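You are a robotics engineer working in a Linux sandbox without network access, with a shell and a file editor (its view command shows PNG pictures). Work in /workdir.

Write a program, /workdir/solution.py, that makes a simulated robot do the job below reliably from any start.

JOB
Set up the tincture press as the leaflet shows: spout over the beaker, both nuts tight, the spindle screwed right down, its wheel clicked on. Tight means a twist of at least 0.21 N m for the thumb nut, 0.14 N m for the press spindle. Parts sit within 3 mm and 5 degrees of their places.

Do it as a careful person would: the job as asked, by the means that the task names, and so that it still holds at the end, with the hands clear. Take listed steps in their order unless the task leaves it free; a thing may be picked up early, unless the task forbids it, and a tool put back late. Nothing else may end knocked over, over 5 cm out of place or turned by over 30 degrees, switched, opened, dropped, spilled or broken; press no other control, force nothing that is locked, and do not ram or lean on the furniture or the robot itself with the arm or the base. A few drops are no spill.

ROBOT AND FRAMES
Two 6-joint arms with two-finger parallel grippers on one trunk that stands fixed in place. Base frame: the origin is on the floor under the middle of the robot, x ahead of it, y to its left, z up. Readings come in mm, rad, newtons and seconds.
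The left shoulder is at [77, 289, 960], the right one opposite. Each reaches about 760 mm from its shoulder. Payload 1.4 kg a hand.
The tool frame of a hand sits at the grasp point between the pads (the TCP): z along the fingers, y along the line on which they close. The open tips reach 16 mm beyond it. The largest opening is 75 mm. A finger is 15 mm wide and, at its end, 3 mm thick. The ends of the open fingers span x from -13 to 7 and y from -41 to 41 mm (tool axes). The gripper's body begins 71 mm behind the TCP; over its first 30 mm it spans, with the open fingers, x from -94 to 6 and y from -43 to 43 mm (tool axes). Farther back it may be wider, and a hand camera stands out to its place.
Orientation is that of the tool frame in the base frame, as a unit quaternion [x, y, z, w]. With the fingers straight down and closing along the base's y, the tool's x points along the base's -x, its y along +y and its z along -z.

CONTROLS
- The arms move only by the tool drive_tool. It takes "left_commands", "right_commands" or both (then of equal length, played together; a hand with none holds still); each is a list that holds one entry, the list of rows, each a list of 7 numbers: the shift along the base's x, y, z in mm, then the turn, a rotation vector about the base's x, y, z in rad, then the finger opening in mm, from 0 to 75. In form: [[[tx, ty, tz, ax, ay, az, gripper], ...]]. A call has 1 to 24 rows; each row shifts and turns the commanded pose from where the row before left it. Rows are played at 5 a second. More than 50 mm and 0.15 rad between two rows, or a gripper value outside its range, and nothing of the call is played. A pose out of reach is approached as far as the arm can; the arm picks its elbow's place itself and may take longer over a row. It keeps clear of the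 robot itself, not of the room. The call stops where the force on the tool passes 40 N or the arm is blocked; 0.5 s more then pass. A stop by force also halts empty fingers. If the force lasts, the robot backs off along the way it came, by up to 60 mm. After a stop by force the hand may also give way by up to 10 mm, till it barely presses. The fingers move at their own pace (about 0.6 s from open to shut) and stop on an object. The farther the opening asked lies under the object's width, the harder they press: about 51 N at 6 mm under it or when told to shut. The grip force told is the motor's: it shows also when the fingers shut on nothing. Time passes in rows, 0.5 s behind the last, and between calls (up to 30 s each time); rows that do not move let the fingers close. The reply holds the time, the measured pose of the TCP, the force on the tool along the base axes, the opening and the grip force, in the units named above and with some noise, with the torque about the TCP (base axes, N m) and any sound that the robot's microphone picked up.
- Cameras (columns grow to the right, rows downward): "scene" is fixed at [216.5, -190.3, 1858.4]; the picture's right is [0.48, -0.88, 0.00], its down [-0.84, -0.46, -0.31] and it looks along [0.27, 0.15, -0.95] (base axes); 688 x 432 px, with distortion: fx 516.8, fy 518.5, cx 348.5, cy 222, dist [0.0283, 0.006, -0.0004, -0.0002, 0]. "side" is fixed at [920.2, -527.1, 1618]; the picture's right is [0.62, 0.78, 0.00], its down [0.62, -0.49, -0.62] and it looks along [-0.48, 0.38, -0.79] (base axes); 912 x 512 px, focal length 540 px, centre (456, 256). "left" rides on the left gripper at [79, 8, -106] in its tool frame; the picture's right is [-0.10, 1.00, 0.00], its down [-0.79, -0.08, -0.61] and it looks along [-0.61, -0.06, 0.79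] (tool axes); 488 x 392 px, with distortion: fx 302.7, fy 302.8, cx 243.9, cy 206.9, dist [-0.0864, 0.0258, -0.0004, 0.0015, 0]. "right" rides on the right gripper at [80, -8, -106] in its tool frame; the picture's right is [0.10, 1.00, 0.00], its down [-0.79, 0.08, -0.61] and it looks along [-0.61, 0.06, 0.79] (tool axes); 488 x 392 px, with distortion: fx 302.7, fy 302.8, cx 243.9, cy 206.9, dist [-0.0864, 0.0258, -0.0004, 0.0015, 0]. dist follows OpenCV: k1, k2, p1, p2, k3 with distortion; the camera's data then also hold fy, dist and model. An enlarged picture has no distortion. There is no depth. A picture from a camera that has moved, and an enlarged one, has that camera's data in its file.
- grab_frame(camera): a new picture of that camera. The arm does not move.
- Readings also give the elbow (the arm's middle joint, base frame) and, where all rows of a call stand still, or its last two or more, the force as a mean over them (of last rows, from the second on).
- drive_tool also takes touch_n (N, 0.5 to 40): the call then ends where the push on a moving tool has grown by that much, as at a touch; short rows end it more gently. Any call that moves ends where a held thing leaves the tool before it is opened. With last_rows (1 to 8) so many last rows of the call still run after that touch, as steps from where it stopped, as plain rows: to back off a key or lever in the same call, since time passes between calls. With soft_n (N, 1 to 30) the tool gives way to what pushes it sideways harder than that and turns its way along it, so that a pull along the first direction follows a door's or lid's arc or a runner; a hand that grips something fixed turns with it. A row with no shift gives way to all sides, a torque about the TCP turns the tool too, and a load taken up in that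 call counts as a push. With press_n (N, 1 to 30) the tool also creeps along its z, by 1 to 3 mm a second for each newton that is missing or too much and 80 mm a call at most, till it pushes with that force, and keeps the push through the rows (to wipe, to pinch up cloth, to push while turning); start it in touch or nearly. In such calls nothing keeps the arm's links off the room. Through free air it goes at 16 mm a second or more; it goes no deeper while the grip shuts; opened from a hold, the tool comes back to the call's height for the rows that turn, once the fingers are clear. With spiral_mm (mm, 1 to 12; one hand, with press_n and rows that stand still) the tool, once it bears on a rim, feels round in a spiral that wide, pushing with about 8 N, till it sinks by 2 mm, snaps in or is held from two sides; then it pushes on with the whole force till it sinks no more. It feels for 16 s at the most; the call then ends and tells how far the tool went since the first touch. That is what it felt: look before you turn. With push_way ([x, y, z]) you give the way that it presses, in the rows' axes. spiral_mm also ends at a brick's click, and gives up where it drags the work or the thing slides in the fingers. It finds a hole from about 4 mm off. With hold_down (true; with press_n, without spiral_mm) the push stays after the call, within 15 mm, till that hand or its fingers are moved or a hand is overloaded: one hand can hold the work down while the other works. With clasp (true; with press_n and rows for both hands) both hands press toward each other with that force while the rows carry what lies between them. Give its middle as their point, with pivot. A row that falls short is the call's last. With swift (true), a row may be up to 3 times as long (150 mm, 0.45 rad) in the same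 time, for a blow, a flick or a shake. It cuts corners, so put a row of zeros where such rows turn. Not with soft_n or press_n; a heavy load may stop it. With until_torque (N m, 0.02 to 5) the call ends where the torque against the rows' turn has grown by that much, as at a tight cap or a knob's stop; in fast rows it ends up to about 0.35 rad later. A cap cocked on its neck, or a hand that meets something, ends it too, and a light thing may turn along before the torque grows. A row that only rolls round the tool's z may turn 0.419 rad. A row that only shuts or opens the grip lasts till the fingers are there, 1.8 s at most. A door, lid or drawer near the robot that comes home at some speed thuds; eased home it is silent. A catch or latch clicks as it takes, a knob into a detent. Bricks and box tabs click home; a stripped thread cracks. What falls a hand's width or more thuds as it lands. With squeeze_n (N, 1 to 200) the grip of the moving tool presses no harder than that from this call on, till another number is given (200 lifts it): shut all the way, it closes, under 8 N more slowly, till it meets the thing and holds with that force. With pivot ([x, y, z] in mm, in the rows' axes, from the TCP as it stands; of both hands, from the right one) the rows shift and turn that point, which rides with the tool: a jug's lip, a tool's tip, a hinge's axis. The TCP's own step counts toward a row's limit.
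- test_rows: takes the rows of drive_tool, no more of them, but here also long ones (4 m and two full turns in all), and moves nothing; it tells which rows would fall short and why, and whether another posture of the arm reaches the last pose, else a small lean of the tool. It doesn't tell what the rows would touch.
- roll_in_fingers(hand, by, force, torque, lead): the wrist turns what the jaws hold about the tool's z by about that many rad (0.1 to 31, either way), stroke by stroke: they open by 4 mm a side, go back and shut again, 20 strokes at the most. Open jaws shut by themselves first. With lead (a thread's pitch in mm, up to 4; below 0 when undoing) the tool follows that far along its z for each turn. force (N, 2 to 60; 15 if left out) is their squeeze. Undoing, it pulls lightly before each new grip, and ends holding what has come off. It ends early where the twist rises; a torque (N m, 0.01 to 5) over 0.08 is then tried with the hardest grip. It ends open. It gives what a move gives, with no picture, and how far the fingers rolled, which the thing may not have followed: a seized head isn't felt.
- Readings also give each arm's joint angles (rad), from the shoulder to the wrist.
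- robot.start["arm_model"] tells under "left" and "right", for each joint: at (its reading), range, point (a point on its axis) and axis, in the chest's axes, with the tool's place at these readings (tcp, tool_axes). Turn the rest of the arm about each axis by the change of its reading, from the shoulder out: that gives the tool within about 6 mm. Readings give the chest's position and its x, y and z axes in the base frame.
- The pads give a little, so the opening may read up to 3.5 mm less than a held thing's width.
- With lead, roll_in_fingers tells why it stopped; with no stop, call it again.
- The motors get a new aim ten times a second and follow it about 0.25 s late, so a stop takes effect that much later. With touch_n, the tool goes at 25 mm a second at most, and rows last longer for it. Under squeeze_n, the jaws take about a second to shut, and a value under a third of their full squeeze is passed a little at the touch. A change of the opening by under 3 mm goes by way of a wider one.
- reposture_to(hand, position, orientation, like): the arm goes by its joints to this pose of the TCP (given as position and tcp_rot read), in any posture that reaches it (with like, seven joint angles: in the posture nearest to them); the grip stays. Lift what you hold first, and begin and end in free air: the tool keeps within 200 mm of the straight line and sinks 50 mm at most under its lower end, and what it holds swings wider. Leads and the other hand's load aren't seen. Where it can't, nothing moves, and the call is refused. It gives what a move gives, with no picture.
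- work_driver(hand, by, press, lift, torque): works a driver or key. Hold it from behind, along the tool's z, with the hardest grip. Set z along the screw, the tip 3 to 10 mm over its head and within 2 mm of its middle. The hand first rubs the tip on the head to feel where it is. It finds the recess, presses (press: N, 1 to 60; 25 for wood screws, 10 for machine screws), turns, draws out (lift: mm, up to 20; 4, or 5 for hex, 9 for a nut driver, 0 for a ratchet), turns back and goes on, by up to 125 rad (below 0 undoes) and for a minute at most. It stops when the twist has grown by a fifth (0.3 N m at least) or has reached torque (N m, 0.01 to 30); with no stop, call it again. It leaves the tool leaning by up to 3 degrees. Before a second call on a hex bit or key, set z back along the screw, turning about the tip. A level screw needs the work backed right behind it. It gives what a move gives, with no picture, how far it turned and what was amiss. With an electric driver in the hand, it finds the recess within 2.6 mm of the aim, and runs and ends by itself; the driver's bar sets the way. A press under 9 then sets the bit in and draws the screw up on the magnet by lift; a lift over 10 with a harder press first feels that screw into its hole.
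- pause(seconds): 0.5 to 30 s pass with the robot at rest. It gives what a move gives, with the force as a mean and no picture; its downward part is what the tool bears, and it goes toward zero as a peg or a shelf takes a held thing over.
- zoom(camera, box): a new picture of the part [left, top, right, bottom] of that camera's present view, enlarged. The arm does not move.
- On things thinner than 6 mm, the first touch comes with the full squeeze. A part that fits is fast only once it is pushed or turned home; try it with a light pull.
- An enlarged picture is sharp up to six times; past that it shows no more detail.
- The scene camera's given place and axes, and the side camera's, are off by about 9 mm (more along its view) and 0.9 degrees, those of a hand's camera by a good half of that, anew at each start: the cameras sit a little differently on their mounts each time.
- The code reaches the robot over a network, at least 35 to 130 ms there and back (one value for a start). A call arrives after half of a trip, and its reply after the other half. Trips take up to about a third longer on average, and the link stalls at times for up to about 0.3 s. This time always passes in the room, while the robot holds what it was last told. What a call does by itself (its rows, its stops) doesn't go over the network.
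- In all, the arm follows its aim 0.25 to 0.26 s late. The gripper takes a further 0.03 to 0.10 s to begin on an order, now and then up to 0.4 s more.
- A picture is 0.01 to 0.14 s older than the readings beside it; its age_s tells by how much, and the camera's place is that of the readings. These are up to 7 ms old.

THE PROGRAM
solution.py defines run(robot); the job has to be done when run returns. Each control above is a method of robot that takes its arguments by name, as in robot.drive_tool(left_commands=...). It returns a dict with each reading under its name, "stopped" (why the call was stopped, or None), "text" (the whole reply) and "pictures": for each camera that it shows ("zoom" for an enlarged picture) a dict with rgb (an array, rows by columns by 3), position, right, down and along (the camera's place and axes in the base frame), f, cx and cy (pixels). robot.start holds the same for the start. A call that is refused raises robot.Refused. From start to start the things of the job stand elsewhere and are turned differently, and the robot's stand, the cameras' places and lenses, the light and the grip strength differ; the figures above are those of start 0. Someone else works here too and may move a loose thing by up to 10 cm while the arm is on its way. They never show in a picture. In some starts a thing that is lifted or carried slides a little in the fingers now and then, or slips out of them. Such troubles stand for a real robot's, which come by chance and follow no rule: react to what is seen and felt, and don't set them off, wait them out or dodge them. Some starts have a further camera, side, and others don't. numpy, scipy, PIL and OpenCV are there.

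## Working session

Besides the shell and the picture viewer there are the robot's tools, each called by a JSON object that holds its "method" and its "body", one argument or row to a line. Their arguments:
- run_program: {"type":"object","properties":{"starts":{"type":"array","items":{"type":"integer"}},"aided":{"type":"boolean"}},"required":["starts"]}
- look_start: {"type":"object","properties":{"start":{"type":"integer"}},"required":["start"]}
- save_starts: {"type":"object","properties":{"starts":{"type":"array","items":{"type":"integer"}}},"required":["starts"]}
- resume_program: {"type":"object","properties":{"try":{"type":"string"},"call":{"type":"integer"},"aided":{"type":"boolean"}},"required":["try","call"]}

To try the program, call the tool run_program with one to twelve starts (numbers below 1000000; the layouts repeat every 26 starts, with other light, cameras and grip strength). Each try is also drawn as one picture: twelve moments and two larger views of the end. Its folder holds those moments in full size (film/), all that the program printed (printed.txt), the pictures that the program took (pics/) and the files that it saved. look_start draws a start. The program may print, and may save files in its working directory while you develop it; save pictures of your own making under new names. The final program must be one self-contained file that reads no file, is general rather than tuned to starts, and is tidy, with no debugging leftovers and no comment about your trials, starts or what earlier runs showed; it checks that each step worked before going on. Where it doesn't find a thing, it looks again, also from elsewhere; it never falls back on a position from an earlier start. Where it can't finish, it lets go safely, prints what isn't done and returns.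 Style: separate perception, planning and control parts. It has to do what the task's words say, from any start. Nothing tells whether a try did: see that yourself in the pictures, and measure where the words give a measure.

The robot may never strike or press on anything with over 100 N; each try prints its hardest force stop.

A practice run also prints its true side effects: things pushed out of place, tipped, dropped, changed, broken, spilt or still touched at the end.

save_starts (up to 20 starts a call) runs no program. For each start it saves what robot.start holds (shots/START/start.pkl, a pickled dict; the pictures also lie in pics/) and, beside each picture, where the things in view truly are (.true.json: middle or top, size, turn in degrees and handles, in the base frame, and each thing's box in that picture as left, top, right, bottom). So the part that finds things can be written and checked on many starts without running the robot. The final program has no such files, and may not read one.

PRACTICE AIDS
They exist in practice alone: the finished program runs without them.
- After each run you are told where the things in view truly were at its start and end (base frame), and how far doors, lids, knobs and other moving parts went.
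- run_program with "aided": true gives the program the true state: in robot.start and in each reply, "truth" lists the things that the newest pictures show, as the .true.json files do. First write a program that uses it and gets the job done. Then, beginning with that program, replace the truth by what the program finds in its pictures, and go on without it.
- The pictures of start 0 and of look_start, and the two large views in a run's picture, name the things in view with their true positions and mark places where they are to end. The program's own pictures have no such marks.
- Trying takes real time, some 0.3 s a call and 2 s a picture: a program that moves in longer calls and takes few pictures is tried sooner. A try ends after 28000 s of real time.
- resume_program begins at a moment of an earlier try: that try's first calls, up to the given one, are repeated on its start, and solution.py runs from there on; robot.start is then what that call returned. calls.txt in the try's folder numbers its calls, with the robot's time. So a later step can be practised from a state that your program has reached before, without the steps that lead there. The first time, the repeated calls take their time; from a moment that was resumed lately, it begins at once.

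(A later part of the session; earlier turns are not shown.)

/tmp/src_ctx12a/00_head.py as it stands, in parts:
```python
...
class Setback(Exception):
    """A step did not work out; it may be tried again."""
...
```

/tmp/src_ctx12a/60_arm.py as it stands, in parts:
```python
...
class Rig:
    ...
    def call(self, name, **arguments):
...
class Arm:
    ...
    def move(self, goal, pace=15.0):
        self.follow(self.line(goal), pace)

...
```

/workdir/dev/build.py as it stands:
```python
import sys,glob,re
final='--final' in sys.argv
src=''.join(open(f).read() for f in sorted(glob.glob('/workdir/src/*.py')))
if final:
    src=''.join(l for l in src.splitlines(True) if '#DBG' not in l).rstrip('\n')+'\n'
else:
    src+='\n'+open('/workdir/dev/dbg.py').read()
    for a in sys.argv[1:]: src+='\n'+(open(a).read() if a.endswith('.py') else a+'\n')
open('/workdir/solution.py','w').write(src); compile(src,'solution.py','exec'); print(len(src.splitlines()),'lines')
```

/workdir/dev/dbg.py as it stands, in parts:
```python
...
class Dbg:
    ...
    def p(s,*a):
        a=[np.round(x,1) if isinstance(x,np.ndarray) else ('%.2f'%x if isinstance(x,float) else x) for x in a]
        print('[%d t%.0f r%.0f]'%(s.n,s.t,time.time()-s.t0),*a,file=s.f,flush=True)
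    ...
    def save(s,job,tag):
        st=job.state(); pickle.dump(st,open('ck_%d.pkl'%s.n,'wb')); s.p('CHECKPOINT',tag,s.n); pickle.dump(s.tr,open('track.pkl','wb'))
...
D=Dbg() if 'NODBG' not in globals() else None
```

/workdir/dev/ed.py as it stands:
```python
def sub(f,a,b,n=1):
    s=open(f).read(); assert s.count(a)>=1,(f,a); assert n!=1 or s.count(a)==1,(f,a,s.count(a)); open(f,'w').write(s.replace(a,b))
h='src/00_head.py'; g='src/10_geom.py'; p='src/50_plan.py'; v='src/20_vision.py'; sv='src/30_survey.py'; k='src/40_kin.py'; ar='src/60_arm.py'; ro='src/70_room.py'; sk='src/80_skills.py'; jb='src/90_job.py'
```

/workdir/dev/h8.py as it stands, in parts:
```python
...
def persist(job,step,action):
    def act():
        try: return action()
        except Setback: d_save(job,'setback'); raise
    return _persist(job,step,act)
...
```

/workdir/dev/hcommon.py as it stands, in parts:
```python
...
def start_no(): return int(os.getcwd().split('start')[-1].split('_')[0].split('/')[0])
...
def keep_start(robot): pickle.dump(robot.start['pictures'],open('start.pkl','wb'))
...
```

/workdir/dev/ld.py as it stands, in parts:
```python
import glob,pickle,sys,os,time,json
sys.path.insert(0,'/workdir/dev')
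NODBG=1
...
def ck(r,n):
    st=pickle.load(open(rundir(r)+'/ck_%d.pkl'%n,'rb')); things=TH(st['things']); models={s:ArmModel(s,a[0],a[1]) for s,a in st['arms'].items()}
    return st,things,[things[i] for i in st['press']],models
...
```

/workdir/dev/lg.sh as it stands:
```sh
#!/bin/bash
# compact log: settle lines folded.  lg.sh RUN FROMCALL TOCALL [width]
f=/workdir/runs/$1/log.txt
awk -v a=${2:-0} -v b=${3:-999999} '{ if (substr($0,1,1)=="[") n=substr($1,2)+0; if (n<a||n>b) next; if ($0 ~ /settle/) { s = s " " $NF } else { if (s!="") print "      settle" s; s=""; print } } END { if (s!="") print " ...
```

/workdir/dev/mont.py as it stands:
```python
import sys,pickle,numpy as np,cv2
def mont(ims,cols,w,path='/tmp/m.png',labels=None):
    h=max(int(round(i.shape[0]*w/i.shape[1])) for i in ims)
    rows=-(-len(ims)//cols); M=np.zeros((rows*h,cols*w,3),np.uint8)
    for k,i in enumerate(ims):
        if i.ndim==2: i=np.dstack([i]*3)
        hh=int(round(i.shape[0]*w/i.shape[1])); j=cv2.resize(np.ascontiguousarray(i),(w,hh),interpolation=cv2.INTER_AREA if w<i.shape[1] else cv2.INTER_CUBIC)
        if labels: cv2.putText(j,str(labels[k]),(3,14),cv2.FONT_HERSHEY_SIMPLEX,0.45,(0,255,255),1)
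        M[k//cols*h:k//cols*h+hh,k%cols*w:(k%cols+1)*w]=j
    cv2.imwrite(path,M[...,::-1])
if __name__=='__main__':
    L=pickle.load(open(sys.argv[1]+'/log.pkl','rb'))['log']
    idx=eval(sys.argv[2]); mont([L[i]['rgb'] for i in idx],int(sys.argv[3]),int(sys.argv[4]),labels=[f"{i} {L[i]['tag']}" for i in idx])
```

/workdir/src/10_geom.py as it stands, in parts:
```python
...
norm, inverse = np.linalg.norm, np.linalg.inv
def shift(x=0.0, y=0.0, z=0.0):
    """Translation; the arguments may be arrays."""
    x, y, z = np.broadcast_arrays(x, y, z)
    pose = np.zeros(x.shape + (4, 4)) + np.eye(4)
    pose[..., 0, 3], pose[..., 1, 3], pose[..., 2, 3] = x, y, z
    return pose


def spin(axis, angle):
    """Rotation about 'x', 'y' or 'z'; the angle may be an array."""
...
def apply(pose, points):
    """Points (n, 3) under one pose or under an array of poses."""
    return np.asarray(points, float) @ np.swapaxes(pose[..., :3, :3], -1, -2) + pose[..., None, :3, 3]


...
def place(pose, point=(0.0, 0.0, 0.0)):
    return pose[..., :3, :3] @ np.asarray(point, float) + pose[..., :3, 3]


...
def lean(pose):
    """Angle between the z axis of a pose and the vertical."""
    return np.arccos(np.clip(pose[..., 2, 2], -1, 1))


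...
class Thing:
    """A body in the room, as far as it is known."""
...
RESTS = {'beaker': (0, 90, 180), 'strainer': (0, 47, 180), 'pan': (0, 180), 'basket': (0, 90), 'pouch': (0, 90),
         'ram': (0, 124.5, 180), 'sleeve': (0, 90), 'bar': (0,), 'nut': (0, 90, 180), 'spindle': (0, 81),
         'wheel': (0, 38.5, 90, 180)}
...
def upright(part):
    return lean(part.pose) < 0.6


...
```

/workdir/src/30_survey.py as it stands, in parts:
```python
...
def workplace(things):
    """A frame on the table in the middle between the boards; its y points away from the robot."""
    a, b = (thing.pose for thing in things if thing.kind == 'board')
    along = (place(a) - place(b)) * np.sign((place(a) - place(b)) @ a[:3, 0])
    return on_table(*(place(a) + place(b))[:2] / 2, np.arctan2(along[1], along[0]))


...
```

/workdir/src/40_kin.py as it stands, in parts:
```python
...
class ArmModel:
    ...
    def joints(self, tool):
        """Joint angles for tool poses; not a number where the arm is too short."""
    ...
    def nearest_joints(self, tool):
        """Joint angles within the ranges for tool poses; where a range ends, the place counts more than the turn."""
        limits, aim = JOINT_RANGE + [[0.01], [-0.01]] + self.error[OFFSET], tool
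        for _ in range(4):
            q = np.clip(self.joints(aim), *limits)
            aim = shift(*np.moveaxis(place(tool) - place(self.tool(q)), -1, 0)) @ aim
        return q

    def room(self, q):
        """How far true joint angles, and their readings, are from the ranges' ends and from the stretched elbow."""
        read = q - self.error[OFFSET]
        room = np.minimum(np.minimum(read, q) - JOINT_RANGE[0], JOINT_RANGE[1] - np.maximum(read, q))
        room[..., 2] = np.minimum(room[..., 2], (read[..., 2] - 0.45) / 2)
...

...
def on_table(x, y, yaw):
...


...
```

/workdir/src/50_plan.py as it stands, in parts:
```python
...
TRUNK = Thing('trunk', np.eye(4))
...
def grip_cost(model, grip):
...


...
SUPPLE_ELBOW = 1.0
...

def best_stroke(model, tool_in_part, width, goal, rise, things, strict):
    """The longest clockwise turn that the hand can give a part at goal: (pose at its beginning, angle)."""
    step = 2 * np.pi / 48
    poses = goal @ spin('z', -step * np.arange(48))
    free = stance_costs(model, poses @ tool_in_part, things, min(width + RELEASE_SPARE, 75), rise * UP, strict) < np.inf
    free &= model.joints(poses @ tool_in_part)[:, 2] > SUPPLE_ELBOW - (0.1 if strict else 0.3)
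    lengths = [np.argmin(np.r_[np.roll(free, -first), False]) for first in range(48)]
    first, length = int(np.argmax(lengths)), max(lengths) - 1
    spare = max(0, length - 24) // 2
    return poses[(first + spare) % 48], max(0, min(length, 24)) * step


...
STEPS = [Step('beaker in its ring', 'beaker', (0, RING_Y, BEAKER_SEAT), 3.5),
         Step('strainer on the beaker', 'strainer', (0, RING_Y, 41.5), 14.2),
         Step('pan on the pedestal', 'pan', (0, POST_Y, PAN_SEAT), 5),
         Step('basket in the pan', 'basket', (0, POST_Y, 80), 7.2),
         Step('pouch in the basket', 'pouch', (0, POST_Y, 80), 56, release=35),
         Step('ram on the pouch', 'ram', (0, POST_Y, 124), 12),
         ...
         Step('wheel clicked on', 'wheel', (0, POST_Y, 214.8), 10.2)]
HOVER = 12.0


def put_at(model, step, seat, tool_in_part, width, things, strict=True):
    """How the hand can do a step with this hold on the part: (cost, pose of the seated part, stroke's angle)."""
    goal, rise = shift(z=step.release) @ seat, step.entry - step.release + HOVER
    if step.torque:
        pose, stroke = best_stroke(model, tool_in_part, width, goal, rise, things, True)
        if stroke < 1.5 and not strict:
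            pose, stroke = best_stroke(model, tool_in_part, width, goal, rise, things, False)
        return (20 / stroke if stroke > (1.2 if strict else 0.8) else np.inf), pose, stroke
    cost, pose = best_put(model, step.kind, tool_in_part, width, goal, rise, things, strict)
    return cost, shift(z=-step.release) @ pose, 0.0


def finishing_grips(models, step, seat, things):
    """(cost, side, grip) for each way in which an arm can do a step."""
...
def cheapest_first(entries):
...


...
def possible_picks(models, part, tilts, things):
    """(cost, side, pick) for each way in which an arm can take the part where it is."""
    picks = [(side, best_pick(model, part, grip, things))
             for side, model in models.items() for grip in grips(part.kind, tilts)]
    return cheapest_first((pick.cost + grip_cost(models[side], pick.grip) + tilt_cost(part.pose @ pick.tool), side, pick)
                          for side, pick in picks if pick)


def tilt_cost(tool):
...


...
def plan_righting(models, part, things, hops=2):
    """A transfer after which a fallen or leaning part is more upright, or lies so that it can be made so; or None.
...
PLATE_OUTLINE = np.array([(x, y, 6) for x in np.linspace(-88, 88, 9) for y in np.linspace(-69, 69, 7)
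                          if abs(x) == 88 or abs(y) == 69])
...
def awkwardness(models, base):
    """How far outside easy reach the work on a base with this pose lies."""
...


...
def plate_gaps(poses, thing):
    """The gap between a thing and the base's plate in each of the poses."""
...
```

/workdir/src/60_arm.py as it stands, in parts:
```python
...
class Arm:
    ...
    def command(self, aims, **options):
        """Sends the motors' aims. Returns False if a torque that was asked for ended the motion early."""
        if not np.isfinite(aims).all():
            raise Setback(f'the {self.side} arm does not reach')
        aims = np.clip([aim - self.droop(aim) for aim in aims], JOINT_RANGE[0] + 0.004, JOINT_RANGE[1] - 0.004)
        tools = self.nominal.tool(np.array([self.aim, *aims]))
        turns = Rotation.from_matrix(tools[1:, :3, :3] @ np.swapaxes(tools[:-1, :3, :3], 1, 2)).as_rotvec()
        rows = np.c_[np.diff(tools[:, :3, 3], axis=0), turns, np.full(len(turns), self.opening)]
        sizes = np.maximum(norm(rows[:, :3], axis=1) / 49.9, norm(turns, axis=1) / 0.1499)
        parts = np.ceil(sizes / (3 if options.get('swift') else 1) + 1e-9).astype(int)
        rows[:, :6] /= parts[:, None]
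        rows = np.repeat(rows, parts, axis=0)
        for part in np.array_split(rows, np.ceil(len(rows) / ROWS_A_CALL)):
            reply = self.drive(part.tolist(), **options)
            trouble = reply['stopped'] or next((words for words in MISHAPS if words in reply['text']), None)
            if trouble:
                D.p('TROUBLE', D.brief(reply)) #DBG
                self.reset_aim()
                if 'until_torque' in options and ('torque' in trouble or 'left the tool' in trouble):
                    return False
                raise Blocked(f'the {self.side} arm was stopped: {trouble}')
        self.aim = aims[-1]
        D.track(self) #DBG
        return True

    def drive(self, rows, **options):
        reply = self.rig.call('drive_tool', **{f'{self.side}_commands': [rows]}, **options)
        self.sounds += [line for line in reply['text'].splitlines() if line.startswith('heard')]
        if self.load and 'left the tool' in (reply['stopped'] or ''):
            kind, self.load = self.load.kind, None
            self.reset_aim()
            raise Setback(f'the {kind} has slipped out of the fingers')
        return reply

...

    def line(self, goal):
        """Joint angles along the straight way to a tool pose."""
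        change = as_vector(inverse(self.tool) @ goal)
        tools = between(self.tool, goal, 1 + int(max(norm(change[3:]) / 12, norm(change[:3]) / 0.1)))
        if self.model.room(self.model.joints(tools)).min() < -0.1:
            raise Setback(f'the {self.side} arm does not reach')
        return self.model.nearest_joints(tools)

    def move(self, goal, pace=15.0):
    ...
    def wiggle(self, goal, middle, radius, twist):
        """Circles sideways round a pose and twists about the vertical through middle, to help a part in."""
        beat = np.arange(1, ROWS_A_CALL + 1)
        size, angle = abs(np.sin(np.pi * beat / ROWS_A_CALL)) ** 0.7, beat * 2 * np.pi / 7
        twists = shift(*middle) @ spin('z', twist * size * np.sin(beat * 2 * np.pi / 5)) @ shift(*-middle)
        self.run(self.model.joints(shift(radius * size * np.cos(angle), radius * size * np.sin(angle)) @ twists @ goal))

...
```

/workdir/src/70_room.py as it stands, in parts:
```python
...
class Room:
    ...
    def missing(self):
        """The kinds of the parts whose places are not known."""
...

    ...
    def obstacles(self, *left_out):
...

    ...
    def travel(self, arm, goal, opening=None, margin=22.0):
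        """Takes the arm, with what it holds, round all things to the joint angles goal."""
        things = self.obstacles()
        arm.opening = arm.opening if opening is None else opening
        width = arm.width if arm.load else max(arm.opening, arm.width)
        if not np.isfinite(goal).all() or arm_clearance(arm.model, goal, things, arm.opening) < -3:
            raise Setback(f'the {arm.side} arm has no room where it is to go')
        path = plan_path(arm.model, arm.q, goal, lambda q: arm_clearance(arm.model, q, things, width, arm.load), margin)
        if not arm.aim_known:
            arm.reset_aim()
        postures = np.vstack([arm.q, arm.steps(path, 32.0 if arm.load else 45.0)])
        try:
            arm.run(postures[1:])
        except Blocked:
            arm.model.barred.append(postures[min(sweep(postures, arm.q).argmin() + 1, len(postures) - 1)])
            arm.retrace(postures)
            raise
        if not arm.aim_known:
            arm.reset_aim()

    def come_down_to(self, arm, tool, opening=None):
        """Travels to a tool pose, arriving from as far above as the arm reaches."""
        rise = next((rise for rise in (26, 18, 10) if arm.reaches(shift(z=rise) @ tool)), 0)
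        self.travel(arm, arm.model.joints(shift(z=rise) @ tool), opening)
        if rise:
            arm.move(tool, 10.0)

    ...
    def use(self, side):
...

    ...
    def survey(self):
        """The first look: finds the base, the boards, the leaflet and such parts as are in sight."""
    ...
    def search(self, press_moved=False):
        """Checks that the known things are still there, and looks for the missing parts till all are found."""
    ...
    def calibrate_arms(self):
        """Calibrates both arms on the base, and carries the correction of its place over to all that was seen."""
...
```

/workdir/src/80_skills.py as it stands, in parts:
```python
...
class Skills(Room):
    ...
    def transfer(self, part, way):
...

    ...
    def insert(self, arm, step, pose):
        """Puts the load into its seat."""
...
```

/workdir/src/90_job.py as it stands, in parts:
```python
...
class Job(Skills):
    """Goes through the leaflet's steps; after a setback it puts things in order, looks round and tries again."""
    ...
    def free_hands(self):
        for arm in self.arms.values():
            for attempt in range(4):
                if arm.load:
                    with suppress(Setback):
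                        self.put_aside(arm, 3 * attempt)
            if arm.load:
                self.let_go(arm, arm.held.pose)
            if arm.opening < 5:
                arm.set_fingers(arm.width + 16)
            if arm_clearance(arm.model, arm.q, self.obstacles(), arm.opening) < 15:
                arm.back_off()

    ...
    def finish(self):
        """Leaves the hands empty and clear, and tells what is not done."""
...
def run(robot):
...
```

View /workdir/runs/038_start109/film.png

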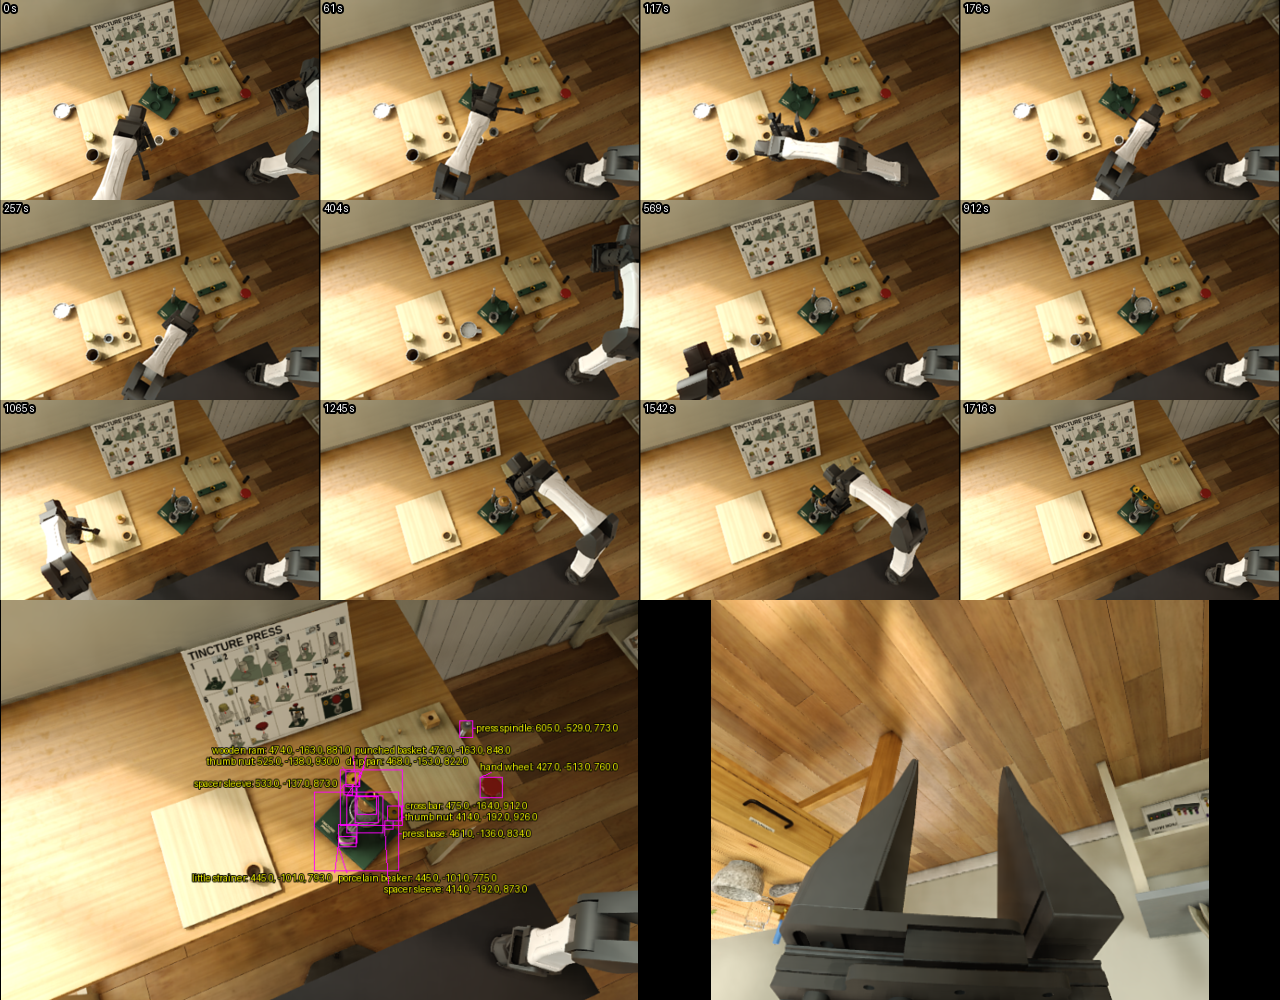

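```bash
cd /workdir; export OMP_NUM_THREADS=1; cat > /tmp/f2.py <<'E'
import sys; sys.path.insert(0,'/workdir/dev')
from ld import *
st,things,press,models=ck('038_start109',130)
base=press[0]; parts=[t for t in things if t.kind in RESTS]; things=things+[TRUNK]
w=inverse(workplace(things)); boards=[t for t in things if t.kind=='board']
for yaw in range(-180,180,15):
    P=np.array([on_table(x,y,np.radians(yaw)) for x in range(400,520,5) for y in range(-200,60,10)])
    ok=(apply(w@P,PLATE_OUTLINE)[...,1].min(1)>-212)&(np.min([plate_gaps(P,b) for b in boards],0)>14)
    a=np.where(ok,awkwardness(models,P),np.inf); k=a.argmin(); print(yaw,'%.1f'%a[k],place(P[k])[:2],end=' | ')
print()
for name,pose in (('run',base.pose),('two more',on_table(449.6,-94.2,np.radians(-179)))):
  base.pose=pose
  pr=[base]+[Thing(s.kind,pose@s.seat) for s in STEPS[:9]]
  for s in STEPS[9:]:
    f=finishing_grips(models,s,pose@s.seat,pr+[TRUNK])
    for c,side,grip in f[:2]:
        cost,ps,stroke=put_at(models[side],s,pose@s.seat,grip.tools[0],grip.width,pr+[TRUNK])
        q=models[side].joints(np.array([shift(z=z)@ps@spin('z',-a)@grip.tools[0] for z,a in ((0,0),(s.entry,0),(s.entry+12,0),(0,stroke/2),(0,stroke))]))
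        print(name,s.name,side,'%.1f'%c,'stroke %.2f'%stroke,q[:,2])
    pr.append(Thing(s.kind,pose@s.seat))
E
python3 /tmp/f2.py | sed 's/np.float64//g'
```

```text
-180 1.6 [ 455. -180.] | -165 4.5 [ 465. -170.] | -150 9.6 [ 475. -150.] | -135 11.9 [ 475. -140.] | -120 11.0 [ 470. -140.] | -105 6.0 [ 455. -150.] | -90 2.0 [ 435. -150.] | -75 3.7 [ 450. -150.] | -60 8.3 [ 465. -140.] | -45 11.8 [ 475. -140.] | -30 11.2 [ 475. -150.] | -15 8.9 [ 470. -160.] | 0 3.7 [ 455. -180.] | 15 5.1 [ 465. -170.] | 30 7.1 [ 475. -150.] | 45 5.7 [ 475. -140.] | 60 2.8 [ 470. -140.] | 75 0.1 [ 455. -150.] | 90 0.0 [ 435. -150.] | 105 0.0 [ 450. -150.] | 120 0.0 [ 465. -140.] | 135 0.6 [ 475. -140.] | 150 1.5 [ 475. -150.] | 165 2.3 [ 470. -160.] | 
run first nut tight right 7.6 stroke 3.14 [1.39 1.34 1.29 1.52 1.4 ]
run first nut tight right 8.8 stroke 2.88 [1.43 1.39 1.34 1.88 1.45]
run second nut tight right 17.1 stroke 1.31 [0.96 0.91 0.84 1.14 0.95]
run spindle screwed down right 11.4 stroke 2.09 [1.17 1.05 0.98 1.49 1.16]
run wheel clicked on right 3.3 stroke 0.00 [1.41 1.37 1.32 1.41 1.41]
run wheel clicked on right 4.8 stroke 0.00 [1.47 1.44 1.39 1.47 1.47]
two more first nut tight right 7.6 stroke 3.14 [1.5  1.46 1.41 1.63 1.52]
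two more first nut tight right 8.5 stroke 3.01 [1.52 1.48 1.44 1.97 1.51]
two more second nut tight right 11.4 stroke 2.09 [0.93 0.86 0.79 1.35 1.  ]
two more spindle screwed down right 10.3 stroke 2.36 [1.27 1.16 1.1  1.63 1.26]
two more spindle screwed down right 13.9 stroke 1.57 [1.14 1.02 0.94 1.2  1.15]
two more wheel clicked on right 3.3 stroke 0.00 [1.56 1.52 1.47 1.56 1.56]
two more wheel clicked on right 4.1 stroke 0.00 [1.11 1.06 0.99 1.11 1.11]
```

```bash
cd /workdir; export OMP_NUM_THREADS=1; cat > /tmp/e5.py <<'E'
exec(open('/workdir/dev/ed.py').read())
sub(p,'''def best_stroke(model, tool_in_part, width, goal, rise, things, strict):
    """The longest clockwise turn that the hand can give a part at goal: (pose at its beginning, angle)."""
''','''def best_stroke(model, tool_in_part, width, goal, rise, things, elbow, strict):
    """The longest clockwise turn of a part at goal with the elbow so far bent: (pose at its beginning, angle)."""
''')
sub(p,"[:, 2] > SUPPLE_ELBOW - (0.1 if strict else 0.3)","[:, 2] > elbow")
sub(p,'''        pose, stroke = best_stroke(model, tool_in_part, width, goal, rise, things, True)
        if stroke < 1.5 and not strict:
            pose, stroke = best_stroke(model, tool_in_part, width, goal, rise, things, False)
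        return (20 / stroke if stroke > (1.2 if strict else 0.8) else np.inf), pose, stroke
''','''        for elbow, roomy, enough in RUNNING_STROKES if strict else STARTING_STROKES:
            pose, stroke = best_stroke(model, tool_in_part, width, goal, rise, things, elbow, roomy)
            if stroke > enough:
                return 20 / stroke, pose, stroke
        return np.inf, seat, 0.0
''')
sub(p,'''HOVER = 12.0

''','''HOVER = 12.0

# What is asked of a screwing stroke, the best first: the elbow's bend, room in hand, and the least angle.
RUNNING_STROKES = [(0.9, True, 1.2)]
STARTING_STROKES = [(1.15, True, 2.0), (1.02, True, 1.5), (0.9, True, 1.1), (0.9, False, 1.0), (0.75, False, 0.8)]

''')
sub(ar,'''        self.aim = aims[-1]
''','''        self.aim = aims[-1]
        self.come_to_rest()
''')
sub(ar,'''    def drive(self, rows, **options):''','''    def come_to_rest(self):
        """Waits for an arm that is nearly stretched: it is slow to follow its aim."""
        for _ in range(8 * int(self.read[2] < SUPPLE_ELBOW)):
            before = self.read
            self.rig.call('pause', seconds=0.5)
            D.p('rest', before[2], (self.read - before) * 1e3) #DBG
            if abs(self.read - before).max() < 0.003:
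                return

    def drive(self, rows, **options):''')
sub(ar,'''    def line(self, goal):
        """Joint angles along the straight way to a tool pose."""
''','''    def joints(self, tools):
        """Joint angles for tool poses that have to be within reach."""
        q = self.model.joints(tools)
        if not np.isfinite(q).all():
            raise Setback(f'the {self.side} arm does not reach')
        return q

    def line(self, goal):
        """Joint angles along the straight way to a tool pose."""
''')
sub(ar,'''        if not np.isfinite(aims).all():
            raise Setback(f'the {self.side} arm does not reach')
        aims =''','''        aims =''')
sub(ar,"self.run(self.model.joints(shift(radius","self.run(self.joints(shift(radius")
s=open(sk).read().replace('arm.model.joints(','arm.joints('); open(sk,'w').write(s)
s=open(jb).read().replace('arm.model.joints(','arm.joints('); open(jb,'w').write(s)
s=open(ro).read().replace('arm.model.joints(','arm.joints('); open(ro,'w').write(s)
sub(ro,"if not np.isfinite(goal).all() or arm_clearance","if arm_clearance")
sub(ar,'''        if self.model.room(self.model.joints(tools)).min() < -0.1:
            raise Setback(f'the {self.side} arm does not reach')
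        return self.model.nearest_joints(tools)
''','''        q = self.model.nearest_joints(tools)
        if self.model.room(self.joints(tools)).min() < -0.1 or not np.isfinite(q).all():
            raise Setback(f'the {self.side} arm does not reach')
        return q
''')
E
python3 /tmp/e5.py; grep -n "joints(" src/[6-9]*.py | cut -c1-170; python3 dev/lint.py
```

```text
src/60_arm.py:194:        return self.model.room(self.model.joints(goal[None]))[0] > 0.02
src/60_arm.py:196:    def joints(self, tools):
src/60_arm.py:198:        q = self.model.joints(tools)
src/60_arm.py:207:        q = self.model.nearest_joints(tools)
src/60_arm.py:208:        if self.model.room(self.joints(tools)).min() < -0.1 or not np.isfinite(q).all():
src/60_arm.py:226:        self.run(self.joints(shift(radius * size * np.cos(angle), radius * size * np.sin(angle)) @ twists @ goal))
src/70_room.py:77:        self.travel(arm, arm.joints(shift(z=rise) @ tool), opening)
src/80_skills.py:48:            self.travel(arm, arm.joints(shift(*pick.back) @ part.pose @ pick.tool), pick.opening)
src/80_skills.py:57:        arm.follow(arm.joints(np.array([shift(*pick.back * share) @ tool for share in (0.9, 0.6, 0.3, 0)])), 14.0)
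src/80_skills.py:190:        q = arm.joints(goal)
src/80_skills.py:279:        free = arm.run(arm.joints(tools), until_torque=torque)
src/80_skills.py:297:                self.travel(arm, arm.joints(shift(z=step.entry + HOVER) @ pose @ hold))
src/80_skills.py:304:            arm.run(arm.joints(np.array([turned_about(axis, -angle * UP) @ start] * 3)))
src/80_skills.py:343:            arm.run(arm.joints(shift(z=height) @ seat @ spin('z', -np.r_[back, 0]) @ hold), swift=True)
src/80_skills.py:367:        self.travel(arm, arm.joints(shift(*pull.back) @ pull.tool), POST_OPENING)
src/90_job.py:167:        self.travel(arm, arm.joints(tool), grip.width + 16)
unused MM
long 1542 return cheapest_first((pick.cost + grip_cost(model
```

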